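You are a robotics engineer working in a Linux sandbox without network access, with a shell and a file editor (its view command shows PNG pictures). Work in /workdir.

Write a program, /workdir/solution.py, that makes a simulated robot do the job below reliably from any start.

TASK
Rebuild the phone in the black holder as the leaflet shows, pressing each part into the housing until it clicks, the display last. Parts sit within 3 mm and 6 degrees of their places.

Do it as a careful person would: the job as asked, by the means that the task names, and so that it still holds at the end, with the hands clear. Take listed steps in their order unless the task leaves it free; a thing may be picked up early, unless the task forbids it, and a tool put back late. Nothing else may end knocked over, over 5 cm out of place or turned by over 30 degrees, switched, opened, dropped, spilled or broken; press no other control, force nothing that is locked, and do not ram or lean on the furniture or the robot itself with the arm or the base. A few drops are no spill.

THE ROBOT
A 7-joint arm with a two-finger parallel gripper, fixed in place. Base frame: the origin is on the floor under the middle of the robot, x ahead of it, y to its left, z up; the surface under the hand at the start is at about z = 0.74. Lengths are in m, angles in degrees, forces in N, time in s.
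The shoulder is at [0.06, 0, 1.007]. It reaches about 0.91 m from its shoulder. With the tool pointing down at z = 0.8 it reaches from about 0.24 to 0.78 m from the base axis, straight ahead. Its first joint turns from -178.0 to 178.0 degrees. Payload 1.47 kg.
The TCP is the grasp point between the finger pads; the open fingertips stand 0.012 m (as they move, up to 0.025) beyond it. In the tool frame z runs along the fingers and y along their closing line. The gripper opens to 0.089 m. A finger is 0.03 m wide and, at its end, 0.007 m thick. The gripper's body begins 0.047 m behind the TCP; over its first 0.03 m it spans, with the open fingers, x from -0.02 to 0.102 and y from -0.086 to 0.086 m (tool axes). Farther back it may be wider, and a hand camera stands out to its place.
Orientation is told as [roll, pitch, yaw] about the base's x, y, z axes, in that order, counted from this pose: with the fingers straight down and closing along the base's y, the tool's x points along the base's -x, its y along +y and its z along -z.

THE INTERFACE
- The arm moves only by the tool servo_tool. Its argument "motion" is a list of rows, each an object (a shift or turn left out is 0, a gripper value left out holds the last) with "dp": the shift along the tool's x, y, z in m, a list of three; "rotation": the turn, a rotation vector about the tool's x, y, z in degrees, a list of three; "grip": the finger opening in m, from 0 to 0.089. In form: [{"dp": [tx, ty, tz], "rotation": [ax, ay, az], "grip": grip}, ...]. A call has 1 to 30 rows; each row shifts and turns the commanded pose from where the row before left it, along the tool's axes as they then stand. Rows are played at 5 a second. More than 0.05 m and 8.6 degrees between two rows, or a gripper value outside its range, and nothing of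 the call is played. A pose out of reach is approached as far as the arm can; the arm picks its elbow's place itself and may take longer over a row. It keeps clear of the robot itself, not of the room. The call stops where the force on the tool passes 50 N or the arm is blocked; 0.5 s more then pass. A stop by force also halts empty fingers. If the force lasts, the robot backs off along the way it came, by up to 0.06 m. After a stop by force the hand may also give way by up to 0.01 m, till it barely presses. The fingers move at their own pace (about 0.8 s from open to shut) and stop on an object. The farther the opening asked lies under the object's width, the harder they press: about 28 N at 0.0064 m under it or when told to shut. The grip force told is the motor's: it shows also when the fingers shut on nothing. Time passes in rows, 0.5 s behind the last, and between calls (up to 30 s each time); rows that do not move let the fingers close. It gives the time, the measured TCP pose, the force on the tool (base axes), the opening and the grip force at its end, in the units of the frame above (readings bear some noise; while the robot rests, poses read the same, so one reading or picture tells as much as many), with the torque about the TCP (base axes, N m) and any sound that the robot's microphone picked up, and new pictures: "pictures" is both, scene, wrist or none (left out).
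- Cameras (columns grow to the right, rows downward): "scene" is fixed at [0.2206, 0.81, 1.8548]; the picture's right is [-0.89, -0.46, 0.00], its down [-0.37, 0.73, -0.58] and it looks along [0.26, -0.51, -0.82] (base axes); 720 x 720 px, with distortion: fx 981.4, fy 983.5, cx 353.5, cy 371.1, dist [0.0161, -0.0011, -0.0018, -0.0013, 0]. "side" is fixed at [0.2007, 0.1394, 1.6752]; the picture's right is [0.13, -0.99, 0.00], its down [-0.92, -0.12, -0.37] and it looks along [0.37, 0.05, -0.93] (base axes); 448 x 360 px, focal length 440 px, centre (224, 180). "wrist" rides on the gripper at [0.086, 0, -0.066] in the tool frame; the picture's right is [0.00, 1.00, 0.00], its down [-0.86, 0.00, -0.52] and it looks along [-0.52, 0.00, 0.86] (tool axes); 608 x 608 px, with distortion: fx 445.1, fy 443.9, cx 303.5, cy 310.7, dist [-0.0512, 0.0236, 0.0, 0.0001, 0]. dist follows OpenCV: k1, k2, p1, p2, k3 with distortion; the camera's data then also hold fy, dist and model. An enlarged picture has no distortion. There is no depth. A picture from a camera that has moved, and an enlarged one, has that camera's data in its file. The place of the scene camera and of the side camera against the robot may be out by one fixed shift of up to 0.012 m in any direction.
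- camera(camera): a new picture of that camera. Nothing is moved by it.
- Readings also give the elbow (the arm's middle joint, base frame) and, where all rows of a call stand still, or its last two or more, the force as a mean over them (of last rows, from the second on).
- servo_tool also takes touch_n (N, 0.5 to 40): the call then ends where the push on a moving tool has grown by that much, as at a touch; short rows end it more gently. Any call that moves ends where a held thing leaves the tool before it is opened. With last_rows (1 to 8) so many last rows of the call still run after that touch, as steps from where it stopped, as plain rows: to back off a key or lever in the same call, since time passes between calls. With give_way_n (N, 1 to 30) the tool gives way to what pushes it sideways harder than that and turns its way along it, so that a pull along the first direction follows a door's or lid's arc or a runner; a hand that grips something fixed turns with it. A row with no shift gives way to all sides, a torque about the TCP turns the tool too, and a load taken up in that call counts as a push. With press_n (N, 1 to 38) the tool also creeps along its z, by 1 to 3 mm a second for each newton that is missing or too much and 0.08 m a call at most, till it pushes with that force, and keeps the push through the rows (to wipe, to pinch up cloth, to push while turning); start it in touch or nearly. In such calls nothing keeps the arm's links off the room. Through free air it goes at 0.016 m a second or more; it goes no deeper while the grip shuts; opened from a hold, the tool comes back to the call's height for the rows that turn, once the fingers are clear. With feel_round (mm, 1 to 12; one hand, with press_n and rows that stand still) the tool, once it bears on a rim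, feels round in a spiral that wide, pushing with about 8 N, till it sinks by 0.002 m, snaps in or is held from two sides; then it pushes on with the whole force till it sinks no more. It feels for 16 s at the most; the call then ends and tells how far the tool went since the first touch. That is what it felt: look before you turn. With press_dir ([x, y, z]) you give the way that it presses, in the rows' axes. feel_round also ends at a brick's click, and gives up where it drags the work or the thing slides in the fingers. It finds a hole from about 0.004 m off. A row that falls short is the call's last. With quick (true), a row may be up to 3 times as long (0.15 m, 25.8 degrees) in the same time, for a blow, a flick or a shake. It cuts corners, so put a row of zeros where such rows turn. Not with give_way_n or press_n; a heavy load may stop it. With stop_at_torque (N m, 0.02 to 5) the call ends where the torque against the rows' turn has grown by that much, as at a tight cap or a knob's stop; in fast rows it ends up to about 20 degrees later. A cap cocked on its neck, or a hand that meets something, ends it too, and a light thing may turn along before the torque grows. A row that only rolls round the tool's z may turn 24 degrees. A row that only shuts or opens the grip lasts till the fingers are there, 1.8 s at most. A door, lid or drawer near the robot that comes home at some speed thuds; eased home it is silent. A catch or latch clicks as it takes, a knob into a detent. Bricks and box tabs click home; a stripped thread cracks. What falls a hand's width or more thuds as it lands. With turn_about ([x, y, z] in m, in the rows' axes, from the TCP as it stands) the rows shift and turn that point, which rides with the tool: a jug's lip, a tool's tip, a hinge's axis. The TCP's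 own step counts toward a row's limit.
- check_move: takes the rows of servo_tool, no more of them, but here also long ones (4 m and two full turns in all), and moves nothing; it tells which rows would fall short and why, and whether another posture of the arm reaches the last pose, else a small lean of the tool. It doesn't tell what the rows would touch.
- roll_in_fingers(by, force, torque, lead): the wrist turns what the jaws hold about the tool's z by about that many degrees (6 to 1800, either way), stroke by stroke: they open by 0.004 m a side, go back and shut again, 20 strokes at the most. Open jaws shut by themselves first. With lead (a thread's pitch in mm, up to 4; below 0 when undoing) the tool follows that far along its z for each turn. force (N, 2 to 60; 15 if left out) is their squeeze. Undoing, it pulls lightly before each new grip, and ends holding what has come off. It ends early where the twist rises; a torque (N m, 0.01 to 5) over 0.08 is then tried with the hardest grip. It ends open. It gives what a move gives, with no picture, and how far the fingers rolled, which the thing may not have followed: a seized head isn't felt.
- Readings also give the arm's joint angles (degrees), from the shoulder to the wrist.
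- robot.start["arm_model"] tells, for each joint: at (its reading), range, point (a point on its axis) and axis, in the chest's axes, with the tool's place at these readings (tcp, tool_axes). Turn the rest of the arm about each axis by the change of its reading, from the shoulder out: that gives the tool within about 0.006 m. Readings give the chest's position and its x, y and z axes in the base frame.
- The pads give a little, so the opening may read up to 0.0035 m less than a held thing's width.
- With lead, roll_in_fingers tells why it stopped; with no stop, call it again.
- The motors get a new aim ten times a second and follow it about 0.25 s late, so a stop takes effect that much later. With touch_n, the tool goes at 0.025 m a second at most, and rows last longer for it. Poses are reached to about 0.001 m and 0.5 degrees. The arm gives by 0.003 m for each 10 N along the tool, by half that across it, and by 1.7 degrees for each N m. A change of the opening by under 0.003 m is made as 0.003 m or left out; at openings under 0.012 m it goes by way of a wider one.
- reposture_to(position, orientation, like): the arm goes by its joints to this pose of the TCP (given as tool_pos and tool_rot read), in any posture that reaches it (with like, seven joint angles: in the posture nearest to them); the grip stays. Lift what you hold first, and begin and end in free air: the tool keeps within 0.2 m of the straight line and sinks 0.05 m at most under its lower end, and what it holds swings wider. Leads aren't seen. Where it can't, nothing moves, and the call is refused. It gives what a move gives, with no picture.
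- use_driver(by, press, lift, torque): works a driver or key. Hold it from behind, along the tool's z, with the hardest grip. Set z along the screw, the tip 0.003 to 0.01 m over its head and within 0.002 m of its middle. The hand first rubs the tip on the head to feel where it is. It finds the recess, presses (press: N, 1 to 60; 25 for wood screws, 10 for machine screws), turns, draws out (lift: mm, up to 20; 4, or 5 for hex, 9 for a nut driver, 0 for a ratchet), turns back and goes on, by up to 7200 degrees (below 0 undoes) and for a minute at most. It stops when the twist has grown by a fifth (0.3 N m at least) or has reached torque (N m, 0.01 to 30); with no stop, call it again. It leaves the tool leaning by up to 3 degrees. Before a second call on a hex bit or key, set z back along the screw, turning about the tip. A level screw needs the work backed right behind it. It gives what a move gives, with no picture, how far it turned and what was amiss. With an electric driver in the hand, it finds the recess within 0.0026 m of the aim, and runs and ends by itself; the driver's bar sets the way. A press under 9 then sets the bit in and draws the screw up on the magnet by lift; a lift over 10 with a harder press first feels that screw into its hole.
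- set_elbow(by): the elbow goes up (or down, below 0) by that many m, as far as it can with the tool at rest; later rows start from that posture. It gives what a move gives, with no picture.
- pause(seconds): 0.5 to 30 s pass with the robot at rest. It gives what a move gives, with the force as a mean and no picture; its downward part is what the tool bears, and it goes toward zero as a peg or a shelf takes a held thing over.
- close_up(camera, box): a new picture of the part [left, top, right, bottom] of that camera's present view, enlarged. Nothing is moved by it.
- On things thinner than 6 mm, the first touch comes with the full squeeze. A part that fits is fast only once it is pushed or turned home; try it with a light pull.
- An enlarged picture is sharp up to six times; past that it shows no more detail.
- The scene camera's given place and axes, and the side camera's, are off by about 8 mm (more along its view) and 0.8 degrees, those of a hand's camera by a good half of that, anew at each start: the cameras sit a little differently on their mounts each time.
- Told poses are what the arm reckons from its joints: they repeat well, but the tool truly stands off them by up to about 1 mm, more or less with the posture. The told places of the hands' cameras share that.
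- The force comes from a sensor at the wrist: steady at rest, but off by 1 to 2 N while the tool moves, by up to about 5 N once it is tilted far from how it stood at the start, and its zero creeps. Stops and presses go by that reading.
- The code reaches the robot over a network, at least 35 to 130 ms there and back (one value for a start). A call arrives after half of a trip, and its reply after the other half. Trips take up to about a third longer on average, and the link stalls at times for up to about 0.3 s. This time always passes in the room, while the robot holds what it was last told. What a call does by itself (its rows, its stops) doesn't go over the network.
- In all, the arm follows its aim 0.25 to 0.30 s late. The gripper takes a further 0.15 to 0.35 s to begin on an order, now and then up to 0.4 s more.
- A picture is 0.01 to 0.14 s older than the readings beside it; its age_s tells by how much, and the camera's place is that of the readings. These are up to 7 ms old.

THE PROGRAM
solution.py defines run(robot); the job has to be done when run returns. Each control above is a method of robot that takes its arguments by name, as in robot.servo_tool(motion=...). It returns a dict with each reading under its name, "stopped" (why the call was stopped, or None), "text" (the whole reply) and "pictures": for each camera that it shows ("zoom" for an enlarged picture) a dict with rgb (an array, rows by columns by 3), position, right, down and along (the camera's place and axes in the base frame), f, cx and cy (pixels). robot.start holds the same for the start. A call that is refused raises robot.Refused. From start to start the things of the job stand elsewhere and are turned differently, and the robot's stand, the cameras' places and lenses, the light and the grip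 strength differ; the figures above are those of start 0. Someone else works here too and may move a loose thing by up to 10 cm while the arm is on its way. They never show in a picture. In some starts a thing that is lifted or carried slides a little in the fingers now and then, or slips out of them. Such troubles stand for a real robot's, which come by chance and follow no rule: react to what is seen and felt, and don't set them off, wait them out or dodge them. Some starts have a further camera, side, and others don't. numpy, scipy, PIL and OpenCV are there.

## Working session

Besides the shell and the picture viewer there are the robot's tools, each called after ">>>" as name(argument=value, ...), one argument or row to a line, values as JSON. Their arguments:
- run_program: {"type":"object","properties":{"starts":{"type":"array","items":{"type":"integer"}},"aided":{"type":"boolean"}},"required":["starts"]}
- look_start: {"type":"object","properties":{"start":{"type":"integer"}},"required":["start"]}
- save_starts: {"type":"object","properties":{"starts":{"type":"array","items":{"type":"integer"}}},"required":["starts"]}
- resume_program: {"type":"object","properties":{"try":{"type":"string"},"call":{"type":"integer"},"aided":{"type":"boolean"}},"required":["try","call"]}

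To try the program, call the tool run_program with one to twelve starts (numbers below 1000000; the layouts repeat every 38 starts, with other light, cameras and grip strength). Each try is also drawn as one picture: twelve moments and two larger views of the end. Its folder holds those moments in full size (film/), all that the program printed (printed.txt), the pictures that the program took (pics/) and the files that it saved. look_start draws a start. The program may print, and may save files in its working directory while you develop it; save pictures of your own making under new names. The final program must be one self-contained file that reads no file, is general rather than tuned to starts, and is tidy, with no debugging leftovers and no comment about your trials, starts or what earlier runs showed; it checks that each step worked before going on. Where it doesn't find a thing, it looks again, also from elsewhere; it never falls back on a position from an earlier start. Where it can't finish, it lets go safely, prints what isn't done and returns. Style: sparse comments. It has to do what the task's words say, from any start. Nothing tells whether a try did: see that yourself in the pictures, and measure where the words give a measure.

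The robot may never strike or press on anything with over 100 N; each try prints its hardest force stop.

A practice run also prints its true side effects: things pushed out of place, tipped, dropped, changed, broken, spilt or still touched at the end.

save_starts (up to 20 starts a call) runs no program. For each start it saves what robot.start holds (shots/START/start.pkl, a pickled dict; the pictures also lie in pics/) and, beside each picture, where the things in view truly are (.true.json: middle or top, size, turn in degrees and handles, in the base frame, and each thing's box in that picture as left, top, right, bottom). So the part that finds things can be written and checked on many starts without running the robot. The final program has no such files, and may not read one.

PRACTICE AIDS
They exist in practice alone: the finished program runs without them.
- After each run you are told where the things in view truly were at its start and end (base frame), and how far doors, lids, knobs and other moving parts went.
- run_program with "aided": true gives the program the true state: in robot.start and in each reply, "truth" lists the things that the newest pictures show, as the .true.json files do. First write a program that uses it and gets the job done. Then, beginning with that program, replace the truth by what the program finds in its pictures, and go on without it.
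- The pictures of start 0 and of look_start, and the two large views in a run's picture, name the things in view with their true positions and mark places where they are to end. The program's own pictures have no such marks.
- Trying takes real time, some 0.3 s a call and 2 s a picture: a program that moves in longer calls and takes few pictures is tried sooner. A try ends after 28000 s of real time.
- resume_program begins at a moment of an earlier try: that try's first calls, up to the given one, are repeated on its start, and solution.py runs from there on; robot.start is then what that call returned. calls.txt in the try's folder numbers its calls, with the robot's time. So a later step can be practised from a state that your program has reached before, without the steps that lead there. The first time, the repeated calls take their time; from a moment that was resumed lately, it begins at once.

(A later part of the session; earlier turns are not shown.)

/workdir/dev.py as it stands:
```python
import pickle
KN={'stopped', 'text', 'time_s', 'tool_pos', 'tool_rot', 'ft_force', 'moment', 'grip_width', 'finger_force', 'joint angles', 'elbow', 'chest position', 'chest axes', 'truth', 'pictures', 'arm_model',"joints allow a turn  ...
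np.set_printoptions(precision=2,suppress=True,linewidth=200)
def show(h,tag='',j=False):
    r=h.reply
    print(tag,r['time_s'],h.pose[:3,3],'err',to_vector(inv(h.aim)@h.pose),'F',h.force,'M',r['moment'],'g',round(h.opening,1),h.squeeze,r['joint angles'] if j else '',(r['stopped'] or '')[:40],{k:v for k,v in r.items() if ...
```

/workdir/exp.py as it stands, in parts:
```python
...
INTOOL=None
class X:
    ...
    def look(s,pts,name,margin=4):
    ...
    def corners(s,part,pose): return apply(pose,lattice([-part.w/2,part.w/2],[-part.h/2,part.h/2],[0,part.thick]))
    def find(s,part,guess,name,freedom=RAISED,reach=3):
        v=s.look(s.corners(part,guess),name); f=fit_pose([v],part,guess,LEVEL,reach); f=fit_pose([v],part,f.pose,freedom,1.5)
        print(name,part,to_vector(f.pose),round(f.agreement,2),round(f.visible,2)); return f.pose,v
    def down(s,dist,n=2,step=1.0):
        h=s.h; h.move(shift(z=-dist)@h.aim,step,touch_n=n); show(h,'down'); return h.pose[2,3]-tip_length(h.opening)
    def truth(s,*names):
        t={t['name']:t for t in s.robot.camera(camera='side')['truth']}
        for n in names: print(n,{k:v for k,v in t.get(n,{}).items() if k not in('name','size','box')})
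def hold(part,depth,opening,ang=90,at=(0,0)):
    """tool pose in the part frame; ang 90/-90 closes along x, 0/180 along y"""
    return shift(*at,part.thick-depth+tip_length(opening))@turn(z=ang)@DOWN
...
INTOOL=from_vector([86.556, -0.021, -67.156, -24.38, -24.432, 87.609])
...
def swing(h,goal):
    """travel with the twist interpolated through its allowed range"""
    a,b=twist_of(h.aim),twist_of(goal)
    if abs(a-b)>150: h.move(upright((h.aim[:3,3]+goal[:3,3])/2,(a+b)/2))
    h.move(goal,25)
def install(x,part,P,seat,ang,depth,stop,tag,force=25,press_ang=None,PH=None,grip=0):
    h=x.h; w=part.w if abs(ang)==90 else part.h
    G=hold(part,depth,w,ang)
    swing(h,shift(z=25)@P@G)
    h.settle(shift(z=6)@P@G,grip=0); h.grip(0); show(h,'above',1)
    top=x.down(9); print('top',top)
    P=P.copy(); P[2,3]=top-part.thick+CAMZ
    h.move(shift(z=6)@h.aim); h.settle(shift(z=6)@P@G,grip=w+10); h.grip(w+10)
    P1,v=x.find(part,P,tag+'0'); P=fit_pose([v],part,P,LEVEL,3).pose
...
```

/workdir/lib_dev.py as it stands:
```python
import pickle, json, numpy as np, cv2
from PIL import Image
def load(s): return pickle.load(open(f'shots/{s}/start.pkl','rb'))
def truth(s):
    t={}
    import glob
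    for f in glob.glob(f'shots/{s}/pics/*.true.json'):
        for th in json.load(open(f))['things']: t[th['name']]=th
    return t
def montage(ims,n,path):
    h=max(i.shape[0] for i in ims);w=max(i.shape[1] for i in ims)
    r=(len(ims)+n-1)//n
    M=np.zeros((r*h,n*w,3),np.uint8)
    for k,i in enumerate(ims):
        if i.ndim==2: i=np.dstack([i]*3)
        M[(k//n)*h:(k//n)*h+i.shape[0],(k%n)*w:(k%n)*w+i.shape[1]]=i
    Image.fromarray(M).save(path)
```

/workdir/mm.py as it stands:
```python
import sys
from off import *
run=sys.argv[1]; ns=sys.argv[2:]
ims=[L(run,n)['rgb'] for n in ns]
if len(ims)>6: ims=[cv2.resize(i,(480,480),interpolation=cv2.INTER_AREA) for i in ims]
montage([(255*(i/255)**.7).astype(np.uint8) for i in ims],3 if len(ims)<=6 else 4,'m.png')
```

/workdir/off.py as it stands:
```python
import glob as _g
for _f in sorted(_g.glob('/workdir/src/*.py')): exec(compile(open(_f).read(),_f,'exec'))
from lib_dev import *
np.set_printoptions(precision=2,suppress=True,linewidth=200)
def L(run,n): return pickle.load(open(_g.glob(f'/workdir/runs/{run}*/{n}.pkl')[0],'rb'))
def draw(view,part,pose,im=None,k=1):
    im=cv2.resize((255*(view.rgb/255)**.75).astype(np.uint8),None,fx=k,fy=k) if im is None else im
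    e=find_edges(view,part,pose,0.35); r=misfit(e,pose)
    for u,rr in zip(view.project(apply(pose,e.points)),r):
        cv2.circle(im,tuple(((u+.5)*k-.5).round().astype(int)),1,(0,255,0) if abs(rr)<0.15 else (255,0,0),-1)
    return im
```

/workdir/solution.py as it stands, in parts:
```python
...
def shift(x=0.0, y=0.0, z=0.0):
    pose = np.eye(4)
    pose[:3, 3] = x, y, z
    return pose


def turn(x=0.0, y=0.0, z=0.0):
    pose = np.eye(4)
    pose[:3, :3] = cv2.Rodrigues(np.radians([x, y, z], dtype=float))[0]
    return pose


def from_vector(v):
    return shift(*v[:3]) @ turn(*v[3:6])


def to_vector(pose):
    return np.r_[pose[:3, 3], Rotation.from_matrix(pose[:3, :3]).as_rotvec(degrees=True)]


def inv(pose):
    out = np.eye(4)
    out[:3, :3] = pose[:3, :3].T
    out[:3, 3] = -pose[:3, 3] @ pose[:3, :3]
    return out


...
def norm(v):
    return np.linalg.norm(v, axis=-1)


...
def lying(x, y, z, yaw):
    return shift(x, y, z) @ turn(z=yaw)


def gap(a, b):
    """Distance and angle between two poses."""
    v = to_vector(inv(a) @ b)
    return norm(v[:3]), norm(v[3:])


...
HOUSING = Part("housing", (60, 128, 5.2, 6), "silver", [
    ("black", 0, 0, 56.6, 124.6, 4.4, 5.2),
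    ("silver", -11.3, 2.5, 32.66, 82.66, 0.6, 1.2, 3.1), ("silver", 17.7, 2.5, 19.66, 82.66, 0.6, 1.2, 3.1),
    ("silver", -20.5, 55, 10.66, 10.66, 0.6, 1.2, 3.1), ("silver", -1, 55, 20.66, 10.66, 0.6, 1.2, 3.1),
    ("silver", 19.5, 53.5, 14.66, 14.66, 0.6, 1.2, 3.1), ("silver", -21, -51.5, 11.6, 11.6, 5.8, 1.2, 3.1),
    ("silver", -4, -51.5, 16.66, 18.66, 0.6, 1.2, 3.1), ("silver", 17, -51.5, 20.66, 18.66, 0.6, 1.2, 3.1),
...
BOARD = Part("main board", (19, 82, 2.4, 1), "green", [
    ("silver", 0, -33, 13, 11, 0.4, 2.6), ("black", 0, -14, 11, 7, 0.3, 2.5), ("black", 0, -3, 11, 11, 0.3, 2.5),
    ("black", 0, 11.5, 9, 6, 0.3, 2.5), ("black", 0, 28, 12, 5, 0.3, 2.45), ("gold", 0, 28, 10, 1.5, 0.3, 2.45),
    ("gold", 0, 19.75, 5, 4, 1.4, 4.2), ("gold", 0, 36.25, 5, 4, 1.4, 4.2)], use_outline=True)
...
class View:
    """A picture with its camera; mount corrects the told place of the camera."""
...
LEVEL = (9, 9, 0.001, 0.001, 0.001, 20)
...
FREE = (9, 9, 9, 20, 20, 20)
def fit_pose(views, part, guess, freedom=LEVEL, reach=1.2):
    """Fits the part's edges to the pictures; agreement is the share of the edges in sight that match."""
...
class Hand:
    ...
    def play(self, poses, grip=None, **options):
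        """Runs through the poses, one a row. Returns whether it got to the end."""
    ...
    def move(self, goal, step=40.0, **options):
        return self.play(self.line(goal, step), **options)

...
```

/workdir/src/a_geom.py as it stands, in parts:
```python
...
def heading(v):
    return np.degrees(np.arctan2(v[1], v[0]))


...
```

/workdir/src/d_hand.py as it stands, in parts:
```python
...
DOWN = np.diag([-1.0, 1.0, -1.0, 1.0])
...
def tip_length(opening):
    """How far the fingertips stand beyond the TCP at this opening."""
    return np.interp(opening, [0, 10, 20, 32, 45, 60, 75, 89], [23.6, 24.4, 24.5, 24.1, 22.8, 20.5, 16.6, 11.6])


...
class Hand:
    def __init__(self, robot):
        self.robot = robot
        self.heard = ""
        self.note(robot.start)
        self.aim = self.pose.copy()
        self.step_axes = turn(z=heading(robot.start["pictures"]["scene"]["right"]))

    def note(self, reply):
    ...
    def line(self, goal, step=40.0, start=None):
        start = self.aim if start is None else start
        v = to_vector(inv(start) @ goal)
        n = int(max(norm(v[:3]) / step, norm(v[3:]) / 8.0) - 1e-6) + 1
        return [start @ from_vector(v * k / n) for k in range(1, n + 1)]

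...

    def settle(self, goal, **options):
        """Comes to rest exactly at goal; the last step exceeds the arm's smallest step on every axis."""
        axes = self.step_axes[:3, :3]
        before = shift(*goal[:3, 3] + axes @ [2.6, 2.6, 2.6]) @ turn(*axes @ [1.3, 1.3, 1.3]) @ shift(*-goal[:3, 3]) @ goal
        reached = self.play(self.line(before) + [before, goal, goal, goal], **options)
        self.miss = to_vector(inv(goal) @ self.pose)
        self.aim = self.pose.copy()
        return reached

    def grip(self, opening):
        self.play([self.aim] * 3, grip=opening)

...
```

```bash
cd /workdir && cat runs/011_start19/printed.txt | sed 's/err \[[^]]*\]//; s/M \[[^]]*\]//' | cut -c1-150
```

```text
== depth 4 3.9 [ 0.5   0.03 -0.11 -0.1  -0.    0.2 ]
grip 17 46.6 [684.9 166.3 776.4]  F [ 0.17 -0.03 -0.07]  g 19.2 4.9   
g4_17 main board [684.22 166.32 758.11  -0.17   0.03 -86.97] 0.89 0.9
   in hand [-0.23  0.43  4.29 -0.09  0.    0.  ]
grip 14 50.0 [684.7 166.1 776.5]  F [ 0.1  -0.16  0.17]  g 19.2 12.9   
grip 0 51.6 [684.7 166.1 776.5]  F [ 0.07 -0.12  0.1 ]  g 18.8 28.2   
g4_0 main board [684.01 166.32 758.11  -0.14   0.11 -86.99] 0.89 0.89
   in hand [-0.23  0.41  4.29 -0.12  0.07 -0.02]
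== depth 3 3.6 [-0.62  0.27  0.59  0.2  -0.   -0.1 ]
grip 17 58.5 [683.8 165.9 777.6]  F [0.04 0.39 0.36]  g 19.2 4.2   
g3_17 main board [684.05 166.24 758.02  -0.39  -0.28 -86.94] 0.92 0.89
   in hand [-0.22  0.85  3.01 -0.12 -0.71 -0.29]
grip 14 62.2 [684.1 166.  777.3]  F [-0.38  0.26  2.33]  g 19.2 13.0   
grip 0 63.9 [684.  166.  777.3]  F [0.28 0.41 0.98]  g 19.2 27.7   
g3_0 main board [684.12 166.26 758.17  -0.15  -0.1  -86.9 ] 0.91 0.88
   in hand [-0.23  0.88  3.2  -0.03 -0.44 -0.24]
== depth 2.5 2.4 [ 0.39  0.22 -0.11 -0.1  -0.    0.1 ]
grip 17 71.0 [684.8 166.  777.9]  F [0.06 0.12 0.03]  g 19.2 4.7   
g2.5_17 main board [684.08 166.43 759.09  -0.33  -0.47 -87.12] 0.9 0.89
   in hand [-0.24  0.19  2.76  0.06 -0.48 -0.2 ]
grip 14 74.5 [684.5 165.8 777.8]  F [-0.24  0.19 -0.11]  g 18.8 13.0   
grip 0 76.2 [684.5 165.8 777.9]  F [-0.25  0.2   0.02]  g 18.8 28.1   
g2.5_0 main board [684.09 166.34 759.09  -0.18  -0.29 -87.08] 0.89 0.89
   in hand [-0.25  0.36  2.91  0.08 -0.26 -0.16]
== depth 2 1.5 [-0.21  0.19 -0.51 -0.1  -0.1   0.1 ]
grip 17 83.1 [684.4 166.4 780. ]  F [-0.05  0.29  1.01]  g 16.8 0.6   
g2_17 main board [684.32 165.78 753.97  -0.29  -0.2  -87.04] 0.93 0.88
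   in hand [ 0.35  0.88 -2.53  0.03 -0.25 -0.15]
grip 14 86.2 [684.3 166.7 779.7]  F [ 0.99 -0.64  2.04]  g 14.4 2.3   
grip 0 87.8 [684.3 167.6 782.4]  F [-1.23 -0.21  5.29]  g 6.4 12.8   
== depth 1.5 5.6 [-0.36  1.08  4.09 -0.   -0.1  -0.2 ]
grip 17 93.8 [684.2 165.2 774.9]  F [-0.04  0.06 -0.04]  g 18.8 5.3   
g1.5_17 main board [683.82 165.26 759.29  -0.78  -0.52 -86.78] 0.91 0.89
   in hand [-0.22  0.7   5.78 -0.09 -0.92 -0.17]
grip 14 97.2 [684.1 165.2 774.9]  F [0.02 0.66 0.26]  g 18.8 12.1   
grip 0 98.9 [684.1 165.4 774.9]  F [-0.01  0.82  0.16]  g 18.8 27.8   
g1.5_0 main board [683.78 165.7  759.    -0.62  -0.36 -86.79] 0.92 0.88
   in hand [-0.22  0.53  5.63 -0.11 -0.74 -0.17]
== depth 1 0.8 [-0.31  0.18 -0.21  0.   -0.2   0.  ]
grip 17 106.0 [684.3 165.9 779.9]  F [-0.06 -0.15  0.04]  g 16.8 0.5   
g1_17 main board [684.26 166.14 754.02  -0.31  -0.14 -86.8 ] 0.94 0.88
   in hand [ 0.33  0.76 -3.39  0.05 -0.38 -0.04]
grip 14 109.2 [684.4 166.1 780. ]  F [-0.08 -0.38  1.51]  g 14.0 0.2   
grip 0 111.0 [684.3 166.4 779.3]  F [-0.15  0.12  1.05]  g 0.0 22.3   
```

```bash
cd /workdir && cat > t7.py <<'EOF'
def run(robot):
    x=X(robot); h=x.h
    h.move(shift(z=40)@h.aim); h.move(shift(-60,-60)@h.aim)
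    base=h.aim.copy(); rng=np.random.default_rng(0); axes=h.step_axes[:3,:3]
    def meas(goal):
        z=robot.close_up(camera='wrist',box=[250,250,352,352])['pictures']['zoom']
        T=View(z).told@inv(INTOOL); d=T@inv(goal)
        return np.r_[axes.T@(T[:3,3]-goal[:3,3]),axes.T@to_vector(d)[3:]],np.r_[axes.T@(h.pose[:3,3]-T[:3,3]),axes.T@to_vector(h.pose@inv(T))[3:]]
    for name,d,r in (('A',2.6,1.3),('B',2.6,0),('C',6,3),('D',0,0)):
        E=[]
        for k in range(7):
            goal=base@from_vector(rng.uniform(-1,1,6)*[3,3,3,.6,.6,1])
            before=shift(*goal[:3,3]+axes@[d,d,d])@turn(*axes@[r,r,r])@shift(*-goal[:3,3])@goal
            h.play([before,before,goal,goal,goal]); e,n=meas(goal); e2=''
            if k<2: h.play([goal]*6); e2=meas(goal)[0]
            E.append(e); print(name,e,'read',n,e2)
        print(name,'mean',np.mean(E,0),'sd',np.std(E,0))
EOF
cat src/*.py dev.py exp.py t7.py > solution.py
```

```text
(no output)
```

>>> resume_program(
  try="010_start19",
  call=32,
)

```text
start 19: the program ran to its end; ended at 113 s after 74 calls; force stops 0; side effects: none; picture: runs/012_start19/film.png
truly, at the start (base frame, m): phone housing middle [0.684, 0.01, 0.755], turned -87.0 degrees; main board middle [0.686, 0.165, 0.754], turned -87.0 degrees; flat battery middle [0.433, -0.02, 0.742], turned -21.0 degrees; main camera middle [0.634, -0.323, 0.754], turned -80.0 degrees; earpiece middle [0.564, -0.328, 0.754], turned -90.0 degrees; selfie camera middle [0.638, -0.378, 0.754], turned -91.0 degrees; loudspeaker middle [0.474, -0.255, 0.754], turned -81.0 degrees; charging module middle [0.479, -0.324, 0.754], turned -92.0 degrees; vibration motor middle [0.568, -0.383, 0.754], turned -86.0 degrees; shield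 can middle [0.559, -0.003, 0.753], turned -85.0 degrees; display link middle [0.558, 0.052, 0.753], turned -94.0 degrees; link cover middle [0.557, 0.107, 0.752], turned -86.0 degrees; motor bracket middle [0.555, 0.167, 0.752], turned -93.0 degrees; display panel middle [0.598, -0.244, 0.752], turned -88.0 degrees; small parts board middle [0.558, -0.309, 0.746], turned -86.0 degrees
truly, at the end (base frame, m): phone housing middle [0.61, -0.11, 0.757], turned -90.0 degrees; main board middle [0.686, 0.165, 0.754], turned -87.0 degrees; flat battery middle [0.433, -0.02, 0.742], turned -21.0 degrees; main camera middle [0.634, -0.323, 0.754], turned -80.0 degrees; earpiece middle [0.564, -0.328, 0.754], turned -90.0 degrees; selfie camera middle [0.638, -0.378, 0.754], turned -91.0 degrees; loudspeaker middle [0.474, -0.255, 0.754], turned -81.0 degrees; charging module middle [0.479, -0.324, 0.754], turned -92.0 degrees; vibration motor middle [0.568, -0.383, 0.754], turned -86.0 degrees; shield can middle [0.559, -0.003, 0.753], turned -85.0 degrees; display link middle [0.558, 0.052, 0.753], turned -94.0 degrees; link cover middle [0.557, 0.107, 0.752], turned -86.0 degrees; motor bracket middle [0.555, 0.167, 0.752], turned -93.0 degrees; display panel middle [0.598, -0.244, 0.752], turned -88.0 degrees; large parts board middle [0.637, 0.084, 0.746], turned -89.0 degrees; phone clip middle [0.516, 0.338, 0.788], turned -90.0 degrees
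 0.25 -0.   -0.01  0.  ] 
A [-0.45  0.48 -0.76 -0.04  0.18 -0.24] read [ 0.42  0.27 -0.02 -0.04 -0.06 -0.04] 
A [-0.82 -0.01 -0.38  0.12  0.03 -0.29] read [ 0.49  0.44  0.28  0.01 -0.06 -0.07] 
A mean [-0.48  0.35 -0.27  0.1   0.01 -0.03] sd [0.27 0.17 0.29 0.09 0.14 0.16]
B [-0.86 -0.04  0.04  0.01 -0.05 -0.21] read [ 0.44  0.32 -0.08 -0.04 -0.02 -0.05] [-0.79  0.03  0.04  0.01 -0.05 -0.21]
B [-0.93 -0.27 -0.19 -0.06  0.06 -0.33] read [ 0.26  0.37  0.   -0.03 -0.09 -0.05] [-0.85 -0.2  -0.2  -0.06  0.05 -0.33]
B [-1.02  0.39 -0.1   0.06  0.03 -0.35] read [ 0.57  0.37 -0.1  -0.02 -0.01 -0.05] 
B [-0.91 -0.22 -0.12  0.16  0.28 -0.12] read [ 0.37  0.02 -0.24  0.01 -0.02 -0.04] 
B [-0.96  0.14 -0.02 -0.2  -0.03 -0.12] read [ 0.33  0.16  0.1  -0.07 -0.02 -0.03] 
B [-0.59  0.26 -0.35  0.06  0.18  0.02] read [ 0.22  0.42  0.05 -0.03 -0.09 -0.03] 
B [-0.75  0.01 -0.07  0.05  0.04 -0.4 ] read [ 0.42  0.23  0.03 -0.   -0.08 -0.03] 
B mean [-0.86  0.04 -0.12  0.01  0.07 -0.21] sd [0.14 0.22 0.12 0.11 0.11 0.14]
C [-1.12  0.6   0.02 -0.11 -0.01 -0.21] read [ 0.72  0.17  0.24  0.   -0.04 -0.03] [-1.14  0.46  0.03 -0.11 -0.   -0.22]
C [-1.15  0.41  0.31  0.32  0.25 -0.02] read [ 0.6  -0.02 -0.21 -0.05 -0.01 -0.06] [-1.02  0.42  0.41  0.32  0.26 -0.04]
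C [-0.98  0.44 -0.34  0.33  0.1   0.16] read [ 0.37  0.42  0.28 -0.02 -0.09  0.01] 
C [-0.47  0.05  0.11  0.25  0.3   0.04] read [ 0.27  0.36 -0.1  -0.02 -0.02 -0.08] 
C [-0.77 -0.13  0.31  0.13 -0.07  0.03] read [ 0.37  0.37 -0.03 -0.05 -0.05 -0.  ] 
C [-1.06  0.12  0.07  0.36 -0.14 -0.16] read [ 0.56  0.35  0.01  0.01 -0.03 -0.  ] 
C [-0.61  0.56  0.12  0.18  0.04  0.04] read [ 0.23  0.37 -0.03 -0.03 -0.01 -0.06] 
C mean [-0.88  0.29  0.08  0.21  0.07 -0.02] sd [0.25 0.26 0.2  0.15 0.15 0.12]
D [-0.94 -0.22 -0.31  0.06 -0.09 -0.09] read [ 0.42  0.58 -0.03 -0.02 -0.01 -0.  ] [-0.93 -0.21 -0.23  0.07 -0.1  -0.09]
D [-0.94 -0.12 -0.36 -0.22 -0.01  0.04] read [ 0.49  0.18  0.19 -0.04 -0.01  0.01] [-0.94 -0.12 -0.45 -0.23 -0.01  0.04]
D [-1.02  0.16  0.27  0.1  -0.16 -0.42] read [ 0.42  0.31 -0.15 -0.04 -0.05  0.01] 
D [-1.27  0.32 -0.41 -0.23 -0.02 -0.  ] read [ 0.59  0.12  0.16 -0.04  0.02 -0.04] 
D [-1.42 -0.25 -0.04  0.05 -0.   -0.26] read [ 0.65  0.16 -0.2   0.01 -0.03 -0.03] 
D [-1.01 -0.06 -0.03 -0.08  0.11 -0.31] read [ 0.5   0.42 -0.37 -0.02  0.02 -0.03] 
D [-0.86  0.35  0.12 -0.18 -0.19  0.07] read [ 0.27  0.13 -0.17 -0.02  0.01 -0.04] 
D mean [-1.07  0.03 -0.11 -0.07 -0.05 -0.14] sd [0.19 0.23 0.24 0.13 0.09 0.18]
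```

```bash
cd /workdir && head -12 runs/012_start19/printed.txt
```

```text
A [-0.1   0.52 -0.02  0.05  0.21  0.  ] read [ 0.32  0.34 -0.03 -0.06 -0.09 -0.08] [-0.11  0.52 -0.02  0.06  0.21  0.  ]
A [-0.07  0.48 -0.46  0.18 -0.09  0.1 ] read [ 0.27  0.45 -0.07 -0.03 -0.07  0.01] [-0.07  0.5  -0.38  0.19 -0.1   0.09]
A [-0.62  0.29 -0.11  0.25  0.08  0.14] read [ 0.39  0.43 -0.1   0.   -0.06 -0.05] 
A [-0.55  0.29  0.17  0.09 -0.13 -0.  ] read [ 0.43  0.16  0.1   0.02 -0.04 -0.01] 
A [-0.73  0.37 -0.36  0.08 -0.17  0.1 ] read [ 0.31  0.15  0.25 -0.   -0.01  0.  ] 
A [-0.45  0.48 -0.76 -0.04  0.18 -0.24] read [ 0.42  0.27 -0.02 -0.04 -0.06 -0.04] 
A [-0.82 -0.01 -0.38  0.12  0.03 -0.29] read [ 0.49  0.44  0.28  0.01 -0.06 -0.07] 
A mean [-0.48  0.35 -0.27  0.1   0.01 -0.03] sd [0.27 0.17 0.29 0.09 0.14 0.16]
B [-0.86 -0.04  0.04  0.01 -0.05 -0.21] read [ 0.44  0.32 -0.08 -0.04 -0.02 -0.05] [-0.79  0.03  0.04  0.01 -0.05 -0.21]
B [-0.93 -0.27 -0.19 -0.06  0.06 -0.33] read [ 0.26  0.37  0.   -0.03 -0.09 -0.05] [-0.85 -0.2  -0.2  -0.06  0.05 -0.33]
B [-1.02  0.39 -0.1   0.06  0.03 -0.35] read [ 0.57  0.37 -0.1  -0.02 -0.01 -0.05] 
B [-0.91 -0.22 -0.12  0.16  0.28 -0.12] read [ 0.37  0.02 -0.24  0.01 -0.02 -0.04] 
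```

```bash
cd /workdir && cat > an.py <<'EOF'
from off import *
import re
rng=np.random.default_rng(0); axes=turn(z=heading([0.7255,-0.6883]))[:3,:3]
base=turn(z=-86.8-90)@DOWN
last=None
for l in open('runs/012_start19/printed.txt'):
    if 'mean' in l or 'read' not in l: continue
    e=np.array(re.findall(r'\[([^]]*)\]',l)[0].split(),float)
    goal=base@from_vector(rng.uniform(-1,1,6)*[3,3,3,.6,.6,1])
    g=np.r_[axes.T@goal[:3,3],axes.T@to_vector(goal@inv(base))[3:]]
    print(l[0],g+e,'  goal',g, ' step', g-last if last is not None else ''); last=g+e-[-.85,.15,-.1,.05,0,-.1]
EOF
python an.py
```

```text
A [-0.54  2.07  2.73 -0.07 -0.47 -0.83]   goal [-0.44  1.55  2.75 -0.12 -0.68 -0.83]  step 
A [ 1.37  0.   -0.72  0.81  0.03  1.09]   goal [ 1.44 -0.48 -0.26  0.63  0.12  0.99]  step [ 1.13 -2.39 -3.1   0.76  0.59  1.72]
A [-1.19  3.77 -1.49  0.3  -0.5   0.06]   goal [-0.57  3.48 -1.38  0.05 -0.58 -0.08]  step [-2.79  3.63 -0.76 -0.71 -0.61 -1.28]
A [-1.71 -0.27  3.   -0.07 -0.6  -0.29]   goal [-1.16 -0.56  2.83 -0.16 -0.47 -0.29]  step [-0.83 -4.18  4.22 -0.41  0.03 -0.45]
A [-0.76  1.35 -3.34  0.64  0.1  -0.2 ]   goal [-0.03  0.98 -2.98  0.56  0.27 -0.3 ]  step [ 0.83  1.4  -6.08  0.68  0.87 -0.11]
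A [-0.16  1.76  1.43  0.16  0.35  0.14]   goal [0.29 1.28 2.19 0.2  0.17 0.38]  step [ 0.2   0.08  5.43 -0.38  0.08  0.48]
A [ 0.82 -1.67 -2.98  0.07 -0.15  0.07]   goal [ 1.64 -1.66 -2.6  -0.05 -0.18  0.36]  step [ 0.95 -3.27 -4.13 -0.17 -0.54  0.12]
B [-1.18  1.04  0.69  0.09  0.52 -0.46]   goal [-0.32  1.08  0.65  0.08  0.57 -0.25]  step [-1.99  2.9   3.53  0.07  0.72 -0.41]
B [-1.19 -3.46 -1.91  0.05 -0.48  0.55]   goal [-0.26 -3.19 -1.72  0.11 -0.54  0.88]  step [ 0.07 -4.07 -2.51  0.07 -1.05  1.24]
B [-3.22  1.11  0.2   0.07  0.51  0.55]   goal [-2.2   0.72  0.3   0.01  0.48  0.9 ]  step [-1.86  4.33  2.11  0.    0.96  0.24]
B [-2.62  0.6   2.34  0.05  0.52 -0.46]   goal [-1.71  0.82  2.46 -0.11  0.24 -0.34]  step [ 0.66 -0.14  2.16 -0.13 -0.27 -0.99]
B [-0.27 -2.99  0.79 -0.41 -0.48 -0.97]   goal [ 0.69 -3.13  0.81 -0.21 -0.45 -0.85]  step [ 2.46 -3.59 -1.63 -0.21 -0.97 -0.49]
B [ 1.15 -1.87 -0.35  0.1   0.02 -0.97]   goal [ 1.74 -2.13  0.    0.04 -0.16 -0.99]  step [ 1.16  1.01 -0.89  0.51  0.32 -0.12]
B [ 0.92  2.13 -1.62  0.07  0.01 -0.97]   goal [ 1.67  2.12 -1.55  0.02 -0.03 -0.57]  step [-0.33  4.15 -1.3  -0.03 -0.04  0.3 ]
C [-0.45 -0.74 -1.25 -0.09  0.68 -0.67]   goal [ 0.67 -1.34 -1.27  0.02  0.69 -0.46]  step [-1.1  -3.32  0.25 -0.    0.68  0.41]
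C [ 2.65  0.35  3.22  1.04  0.17 -0.93]   goal [ 3.8  -0.06  2.91  0.72 -0.08 -0.91]  step [ 3.4   0.83  4.06  0.86 -0.76 -0.35]
C [-0.36 -3.04 -2.68  0.58  0.4   0.7 ]   goal [ 0.62 -3.48 -2.34  0.25  0.3   0.54]  step [-2.88 -3.68 -5.66 -0.74  0.13  1.37]
C [ 2.62 -0.37  1.51  0.23  0.38 -0.82]   goal [ 3.09 -0.42  1.4  -0.02  0.08 -0.86]  step [ 2.6   2.76  3.98 -0.55 -0.32 -1.66]
C [-1.65 -3.09 -0.38 -0.07 -0.66  1.  ]   goal [-0.88 -2.96 -0.69 -0.2  -0.59  0.97]  step [-4.35 -2.44 -2.3  -0.38 -0.97  1.69]
C [ 0.06  1.19 -2.5   0.3  -0.8   0.71]   goal [ 1.12  1.07 -2.57 -0.06 -0.66  0.87]  step [ 1.92  4.31 -2.3   0.06  0.   -0.23]
C [-1.56  0.17 -2.68  0.02  0.29  0.56]   goal [-0.95 -0.39 -2.8  -0.16  0.25  0.52]  step [-1.85 -1.44 -0.39 -0.41  1.05 -0.29]
D [-0.54  2.6   1.94 -0.04 -0.35 -0.2 ]   goal [ 0.4   2.82  2.25 -0.1  -0.26 -0.11]  step [ 1.11  2.81  4.83 -0.07 -0.55 -0.76]
D [ 0.6   0.98  0.91 -0.01 -0.35 -0.21]   goal [ 1.54  1.1   1.27  0.21 -0.34 -0.25]  step [ 1.23 -1.35 -0.77  0.3   0.01 -0.15]
D [ 0.3   2.7  -0.05  0.48 -0.36  0.29]   goal [ 1.32  2.54 -0.32  0.38 -0.2   0.71]  step [-0.13  1.71 -1.33  0.45  0.14  0.82]
D [ 0.14 -1.78  2.33 -0.04  0.33 -0.66]   goal [ 1.41 -2.1   2.74  0.19  0.35 -0.66]  step [ 0.26 -4.65  2.69 -0.24  0.72 -1.05]
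D [-4.03 -1.83  2.49 -0.02  0.32 -0.67]   goal [-2.61 -1.58  2.53 -0.07  0.32 -0.41]  step [-3.59  0.34  0.1   0.02 -0.01  0.15]
D [-0.81  3.41 -2.22 -0.55 -0.18 -0.17]   goal [ 0.2   3.47 -2.19 -0.47 -0.29  0.14]  step [ 3.37  5.46 -4.78 -0.39 -0.61  0.71]
D [ 1.17 -1.66 -1.53 -0.54 -0.17 -0.66]   goal [ 2.03 -2.01 -1.65 -0.36  0.02 -0.73]  step [ 2.   -5.27  0.46  0.24  0.2  -0.66]
```

```bash
cd /workdir && cat > an.py <<'EOF'
from off import *
import glob
Z=[pickle.load(open(f,'rb')) for f in sorted(glob.glob('/workdir/runs/008*/*.pkl')+glob.glob('/workdir/runs/009*/*.pkl')+glob.glob('/workdir/runs/01[01]*/*.pkl'))]
I=from_vector([86.556, -0.021, -67.156, -24.38, -24.432, 87.609])
T=[(z['tool'],View(z).told) for z in Z]
def res(x):
    out=[]
    for t,c in T:
        p=t@I@from_vector(x[:6]); out.append(np.r_[c[:3,3]-p[:3,3]-x[6:9],3*(to_vector(c@inv(p))[3:]-x[9:12])])
    return np.array(out)
r=least_squares(lambda x:res(x).ravel(),np.zeros(12)); print(r.x,res(r.x).std(0)); print(to_vector(I@from_vector(r.x[:6])))
EOF
python an.py
```

```text
[ 0.03 -0.33  0.73  0.    0.03 -0.01 -0.4   0.01  0.87  0.08  0.02 -0.01] [0.15 0.14 0.15 0.09 0.08 0.09]
[ 86.46   0.01 -66.36 -24.39 -24.41  87.59]
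```

```bash
cd /workdir && cat > an.py <<'EOF'
from off import *
class R: pass
out=[]
for s in range(40):
    r=R(); r.start=load(s); h=Hand(r); w=r.start['pictures']['wrist']
    m=r.start['arm_model']
    out.append(np.r_[to_vector(inv(h.pose)@View(w).told),w['f'],w['cx'],w['cy'],h.pose[:3,3]])
out=np.array(out); print(out[:8]); print(out.mean(0),out.std(0)); print(m)
EOF
python an.py
```

```text
[[  86.7    -0.38  -67.2   -24.46  -24.35   87.65  445.1   303.5   310.7   425.5  -149.4  1020.2 ]
 [  86.5    -0.25  -67.1   -24.33  -24.44   87.54  445.1   303.5   310.7   267.4  -439.7   994.7 ]
 [  86.5    -0.5   -67.3   -24.42  -24.34   87.59  445.1   303.5   310.7   432.2  -248.3  1077.  ]
 [  86.3    -0.2   -66.9   -24.43  -24.37   87.54  445.1   303.5   310.7   455.2  -201.9  1069.8 ]
 [  86.9    -0.2   -67.2   -24.37  -24.47   87.54  445.1   303.5   310.7   471.8   224.7  1089.8 ]
 [  86.18   -0.37  -66.75  -24.36  -24.48   87.6   445.1   303.5   310.7   256.7  -357.   1004.1 ]
 [  86.62   -0.1   -67.15  -24.37  -24.56   87.56  445.1   303.5   310.7   269.3   368.2  1023.7 ]
 [  86.18   -0.3   -67.35  -24.29  -24.38   87.56  445.1   303.5   310.7   224.1  -375.1  1053.4 ]]
[  86.46   -0.02  -67.1   -24.39  -24.39   87.58  445.1   303.5   310.7   321.07   -9.61 1033.81] [  0.28   0.33   0.19   0.06   0.07   0.05   0.     0.     0.   152.87 310.76  31.49]
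{'at': [-105.01, 11.69, -0.41, 94.29, 0.11, 74.13, 74.56], 'range': [[-175.0, 175.0], [-116.0, 118.0], [-175.0, 175.0], [-3.0, 181.0], [-175.0, 175.0], [-95.0, 178.0], [-175.0, 175.0]], 'point': [[0.06, 0.0, 0.0], [0.06, 0.0, 0.0], [0.0446, -0.0573, 0.2869], [0.031, -0.1069, 0.2763], [-0.0622, -0.4449, 0.2565], [-0.0622, -0.4449, 0.2565], [-0.0824, -0.518, 0.1593]], 'axis': [[0.0, 0.0, 1.0], [0.9659, -0.259, 0.0], [-0.0525, -0.1957, 0.9793], [0.9641, -0.2657, -0.0014], [-0.2558, -0.9267, -0.2754], [0.9639, -0.2662, 0.0003], [0.0009, 0.0019, -1.0]], 'slides': [False, False, False, False, False, False, False], 'tcp': [-0.0822, -0.5177, 0.0095], 'tool_axes': [[-1.0, -0.0001, -0.0009], [-0.0001, 1.0, 0.0019], [0.0009, 0.0019, -1.0]]}
```

```bash
cd /workdir && python - <<'EOF'
s=open('src/d_hand.py').read()
i=s.index('    def settle'); j=s.index('    def grip')
s=s[:i]+'''    def settle(self, goal, across=1.0, up=1.0, angle=0.6, grip=None):
        """Comes to rest at goal. The arm stops a little off by chance, so it steps back and tries again."""
        way = self.line(goal, 20)
        for _ in range(10):
            if not self.play(way + [goal] * 2, grip):
                return False
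            miss = self.pose[:3, 3] - goal[:3, 3]
            self.aim = self.aim @ from_vector(to_vector(inv(self.aim) @ self.pose) * np.repeat([0.5, 0.25], 3))
            if norm(miss[:2]) < across and abs(miss[2]) < up and gap(goal, self.pose)[1] < angle:
                break
            way, grip = [shift(z=2) @ goal @ from_vector(self.chance.uniform(-1, 1, 6) * [1.5, 1.5, 1, 0.7, 0.7, 0.7]), goal], None
        self.tries = _ + 1
        return True

'''+s[j:]
s=s.replace('''        self.step_axes = turn(z=heading(robot.start["pictures"]["scene"]["right"]))
''','''        self.chance = np.random.default_rng(0)
''')
open('src/d_hand.py','w').write(s)
s=open('exp.py').read()
i=s.index('def install')
s=s[:i]+'''def pick(x,part,P,ang,depth,tag,at=(0,0)):
    h=x.h; w=part.w if abs(ang)==90 else part.h
    G=hold(part,depth,w,ang,at)
    h.move(shift(z=max(0,800-h.aim[2,3]))@h.aim,grip=0)
    swing(h,shift(z=25)@P@G)
    h.settle(shift(z=6)@P@G)
    top=x.down(9); print('top',top)
    P=P.copy(); P[2,3]=top-part.thick+CAMZ
    h.move(shift(z=6)@h.aim); h.grip(w+10)
    P1,v=x.find(part,P,tag+'0'); P=fit_pose([v],part,P,LEVEL,3).pose
    h.settle(shift(z=-CAMZ)@P@G,up=.2); show(h,'at'); print('depth',top-(h.pose[2,3]-tip_length(w)),h.tries)
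    h.grip(w-2); show(h,'grip'); assert h.opening>w-1
    h.grip(w-6); show(h,'grip'); assert h.opening>w-1.5
    h.move(shift(z=25)@h.aim,10); show(h,'lift')
    return inv(P)@shift(z=-25)@h.pose
def align(x,part,G,PH,seat,tag,hover=6,off=np.eye(4)):
    h=x.h; S=PH@seat
    swing(h,shift(z=22)@S@G)
    for k in range(6):
        h.settle(shift(z=hover)@S@off@G,across=.4 if k else 1)
        Q=h.pose@inv(G)
        v=x.look(np.r_[x.corners(part,Q),x.corners(part,S)],tag+'1',15)
        f=fit_pose([v],part,Q,FREE if part.big else LEVEL,2); g=fit_pose([v],HOUSING,PH,LEVEL,1.5); Q=f.pose
        S=g.pose@seat; r=to_vector(inv(S@off)@Q)
        print('inhand',to_vector(G@inv(h.pose)@Q),round(f.agreement,2),round(f.visible,2),'housing',to_vector(inv(PH)@g.pose)[[0,1,5]],round(g.agreement,2),round(g.visible,2),'rel',r,h.tries)
        G=inv(Q)@h.pose; assert f.agreement>.5
        if norm(r[:2])<.35: break
    return S,G
def put(x,part,G,S,PH,tag):
    h=x.h; w=h.opening
    z=x.down(8,2); print('tip over floor',round(z+CAMZ-PH[2,3]-1.2,2))
    Q,v=x.find(part,h.pose@inv(G),tag+'3',FREE if part.big else LEVEL); print('rel',to_vector(inv(S)@Q))
    h.grip(w+4); show(h,'open')
    h.settle(shift(z=15)@h.aim)
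    Q,v=x.find(part,S,tag+'4',FREE if part.big else (.2,.2,9,1,1,5)); print('rel',to_vector(inv(S)@Q))
def press(x,part,S,PH,ang,tag,forces=(4,7,10,15,25),at=(0,0)):
    h=x.h; GP=hold(part,0,0,ang,at)
    h.settle(shift(z=6)@S@GP,grip=0)
    z=x.down(9,2); print('tip over floor',round(z+CAMZ-PH[2,3]-1.2,2))
    for n in forces:
        h.play([h.aim]*4,press_n=n); show(h,'press %d'%n); h.aim=h.pose.copy()
        print('tip over floor',round(h.pose[2,3]-tip_length(0)+CAMZ-PH[2,3]-1.2,2), h.reply['text'].split('\\n')[13:])
    h.move(shift(z=35)@h.aim); h.aim=h.pose.copy(); h.settle(shift(z=15)@S@GP,grip=30); h.grip(30)
    Q,v=x.find(part,S,tag+'5',FREE if part.big else (.2,.2,9,1,1,5)); print('rel',to_vector(inv(S)@Q))
def install(x,part,P,seat,ang,depth,tag,PH,press_ang=None):
    G=pick(x,part,P,ang,depth,tag)
    S,G=align(x,part,G,PH,seat,tag)
    put(x,part,G,S,PH,tag)
    press(x,part,S,PH,ang if press_ang is None else press_ang,tag)
CAMZ=0.4
PH=lying(609.09,-108.48,755.35,-89.95)
'''
open('exp.py','w').write(s)
s=open('dev.py').read()
s=s.replace("'err',to_vector(inv(h.aim)@h.pose),","'err',to_vector(inv(h.aim)@h.pose)[:3],")
open('dev.py','w').write(s)
EOF
cat > t7.py <<'EOF'
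def run(robot):
    x=X(robot); h=x.h
    install(x,BOARD,lying(684.4,166,753,-86.8),shift(17.7,2.5,1.2),-90,2.6,'b',PH)
    x.truth('main board')
EOF
cat src/*.py dev.py exp.py t7.py > solution.py
```

```text
(no output)
```

>>> resume_program(
  try="009_start19",
  call=23,
  aided=true,
)

```text
start 19: the program ran to its end; ended at 74 s after 35 calls; force stops 0; side effects: none; picture: runs/013_start19/film.png
truly, at the start (base frame, m): phone housing middle [0.684, 0.01, 0.755], turned -87.0 degrees; main board middle [0.686, 0.165, 0.754], turned -87.0 degrees; flat battery middle [0.433, -0.02, 0.742], turned -21.0 degrees; main camera middle [0.634, -0.323, 0.754], turned -80.0 degrees; earpiece middle [0.564, -0.328, 0.754], turned -90.0 degrees; selfie camera middle [0.638, -0.378, 0.754], turned -91.0 degrees; loudspeaker middle [0.474, -0.255, 0.754], turned -81.0 degrees; charging module middle [0.479, -0.324, 0.754], turned -92.0 degrees; vibration motor middle [0.568, -0.383, 0.754], turned -86.0 degrees; shield can middle [0.559, -0.003, 0.753], turned -85.0 degrees; display link middle [0.558, 0.052, 0.753], turned -94.0 degrees; link cover middle [0.557, 0.107, 0.752], turned -86.0 degrees; motor bracket middle [0.555, 0.167, 0.752], turned -93.0 degrees; display panel middle [0.598, -0.244, 0.752], turned -88.0 degrees; small parts board middle [0.558, -0.309, 0.746], turned -86.0 degrees
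truly, at the end (base frame, m): phone housing middle [0.61, -0.11, 0.757], turned -90.0 degrees; main board middle [0.613, -0.128, 0.758], turned -90.0 degrees; flat battery middle [0.433, -0.02, 0.742], turned -21.0 degrees; main camera middle [0.634, -0.323, 0.754], turned -80.0 degrees; earpiece middle [0.564, -0.328, 0.754], turned -90.0 degrees; selfie camera middle [0.638, -0.378, 0.754], turned -91.0 degrees; loudspeaker middle [0.474, -0.255, 0.754], turned -81.0 degrees; charging module middle [0.479, -0.324, 0.754], turned -92.0 degrees; vibration motor middle [0.568, -0.383, 0.754], turned -86.0 degrees; shield can middle [0.559, -0.003, 0.753], turned -85.0 degrees; display link middle [0.558, 0.052, 0.753], turned -94.0 degrees; link cover middle [0.557, 0.107, 0.752], turned -86.0 degrees; motor bracket middle [0.555, 0.167, 0.752], turned -93.0 degrees; display panel middle [0.598, -0.244, 0.752], turned -88.0 degrees; small parts board middle [0.558, -0.309, 0.746], turned -86.0 degrees; large parts board middle [0.637, 0.084, 0.746], turned -89.0 degrees
  0.  0.5] M [0.0, -0.02, 0.0] g 0.0 22.1  stopped in row 7: the force on the tool  
top 755.6
b0 main board [684.81 166.53 753.83  -0.     0.   -86.78] 0.91 1.0
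at 43.4 [684.4 166.6 777.4] err [-0.13 -0.05  0.04] F [0.04 0.05 0.18] M [-0.01, 0.01, 0.0] g 28.8 0.0   
depth 2.6900000000000546 1
grip 45.0 [684.5 166.5 777.5] err [-0.03  0.05 -0.06] F [0.08 0.01 0.47] M [-0.01, 0.01, 0.0] g 18.8 4.8   
grip 46.5 [684.4 166.6 777.5] err [-0.13 -0.05 -0.06] F [0.05 0.04 0.5 ] M [-0.02, 0.01, 0.0] g 18.8 15.3   
lift 47.8 [684.2 166.7 802.4] err [-0.32 -0.16  0.05] F [-0.1  0.  -0.3] M [0.01, -0.01, 0.0] g 18.8 15.1   
inhand [-0.57 -0.28  0.62  0.06 -0.75  0.09] 0.96 0.88 housing [-0.22 -0.11 -0.05] 0.81 0.46 rel [-0.42  0.48  6.07  0.06 -0.75  0.4 ] 1
inhand [-0.12 -0.09 -0.49 -0.15  0.07  0.05] 0.95 0.88 housing [-0.39  0.05 -0.03] 0.83 0.46 rel [ 0.05 -0.13  4.99  0.    0.02 -0.07] 2
down 56.5 [ 611.7 -126.6  785. ] err [ 0.33 -0.01  0.  ] F [0.1 0.1 0.4] M [-0.02, 0.0, 0.0] g 18.8 15.0  stopped in row 3: the force on the tool  
tip over floor 4.36
b3 main board [ 611.78 -125.93  761.31    0.39    0.29  -90.08] 0.92 0.89
rel [ 0.15  0.14  4.76  0.06  0.44 -0.1 ]
open 58.4 [ 611.6 -126.6  785. ] err [ 0.23 -0.01  0.  ] F [-0.08  0.2   0.18] M [-0.02, -0.02, 0.0] g 22.4 0.1   
b4 main board [ 611.84 -125.95  758.56   -0.19   -0.34  -90.03] 0.96 1.0
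rel [ 0.16  0.19  2.01  0.1  -0.34 -0.05]
down 63.2 [ 612.5 -125.9  784. ] err [0.78 0.01 0.  ] F [0.  0.1 0.4] M [0.01, 0.03, 0.0] g 0.0 21.9  stopped in row 7: the force on the tool  
tip over floor 4.25
press 4 64.6 [ 612.9 -125.9  783.7] err [1.18 0.01 0.3 ] F [-0.23 -0.2   3.39] M [0.0, 0.04, 0.0] g 0.0 22.1   
tip over floor 3.95 []
press 7 66.1 [ 613.1 -126.   783.4] err [0.2 0.1 0.3] F [-0.74  0.4   6.42] M [0.02, 0.08, 0.03] g 0.0 22.2   
tip over floor 3.65 []
press 10 67.6 [ 613.5 -126.2  783.2] err [0.4 0.2 0.2] F [-2.16  0.86  9.55] M [0.03, 0.11, 0.02] g 0.0 22.1   
tip over floor 3.45 []
press 15 69.1 [ 613.2 -126.4  782.1] err [-0.31  0.2   1.1 ] F [-4.93  1.57 13.78] M [0.02, 0.19, 0.01] g 0.0 22.2   {'heard': 'snap'}
tip over floor 2.35 ['heard: snap']
press 25 70.5 [ 613.3 -126.4  781.8] err [0.1 0.  0.3] F [-10.15   2.88  23.34] M [0.06, 0.35, 0.02] g 0.0 21.6   
tip over floor 2.05 []
b5 main board [ 610.62 -126.18  755.45   -0.85    0.95  -89.91] 0.8 1.0
rel [ 0.39 -1.03 -1.1  -1.14  0.07  0.06]
main board {'centre': [0.613, -0.128, 0.758], 'yaw': -90.0, 'tilt': 0, 'foot_top_z': [0.755, 0.76]}
```

```bash
cd /workdir && head -16 runs/013_start19/printed.txt | cut -c1-190; python mm.py 013 b1 b3 b4 b5
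```

```text
down 39.1 [684.5 165.9 779.2] err [-0.    0.05 -0.  ] F [0.  0.  0.5] M [0.0, -0.02, 0.0] g 0.0 22.1  stopped in row 7: the force on the tool  
top 755.6
b0 main board [684.81 166.53 753.83  -0.     0.   -86.78] 0.91 1.0
at 43.4 [684.4 166.6 777.4] err [-0.13 -0.05  0.04] F [0.04 0.05 0.18] M [-0.01, 0.01, 0.0] g 28.8 0.0   
depth 2.6900000000000546 1
grip 45.0 [684.5 166.5 777.5] err [-0.03  0.05 -0.06] F [0.08 0.01 0.47] M [-0.01, 0.01, 0.0] g 18.8 4.8   
grip 46.5 [684.4 166.6 777.5] err [-0.13 -0.05 -0.06] F [0.05 0.04 0.5 ] M [-0.02, 0.01, 0.0] g 18.8 15.3   
lift 47.8 [684.2 166.7 802.4] err [-0.32 -0.16  0.05] F [-0.1  0.  -0.3] M [0.01, -0.01, 0.0] g 18.8 15.1   
inhand [-0.57 -0.28  0.62  0.06 -0.75  0.09] 0.96 0.88 housing [-0.22 -0.11 -0.05] 0.81 0.46 rel [-0.42  0.48  6.07  0.06 -0.75  0.4 ] 1
inhand [-0.12 -0.09 -0.49 -0.15  0.07  0.05] 0.95 0.88 housing [-0.39  0.05 -0.03] 0.83 0.46 rel [ 0.05 -0.13  4.99  0.    0.02 -0.07] 2
down 56.5 [ 611.7 -126.6  785. ] err [ 0.33 -0.01  0.  ] F [0.1 0.1 0.4] M [-0.02, 0.0, 0.0] g 18.8 15.0  stopped in row 3: the force on the tool  
tip over floor 4.36
b3 main board [ 611.78 -125.93  761.31    0.39    0.29  -90.08] 0.92 0.89
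rel [ 0.15  0.14  4.76  0.06  0.44 -0.1 ]
open 58.4 [ 611.6 -126.6  785. ] err [ 0.23 -0.01  0.  ] F [-0.08  0.2   0.18] M [-0.02, -0.02, 0.0] g 22.4 0.1   
b4 main board [ 611.84 -125.95  758.56   -0.19   -0.34  -90.03] 0.96 1.0
```

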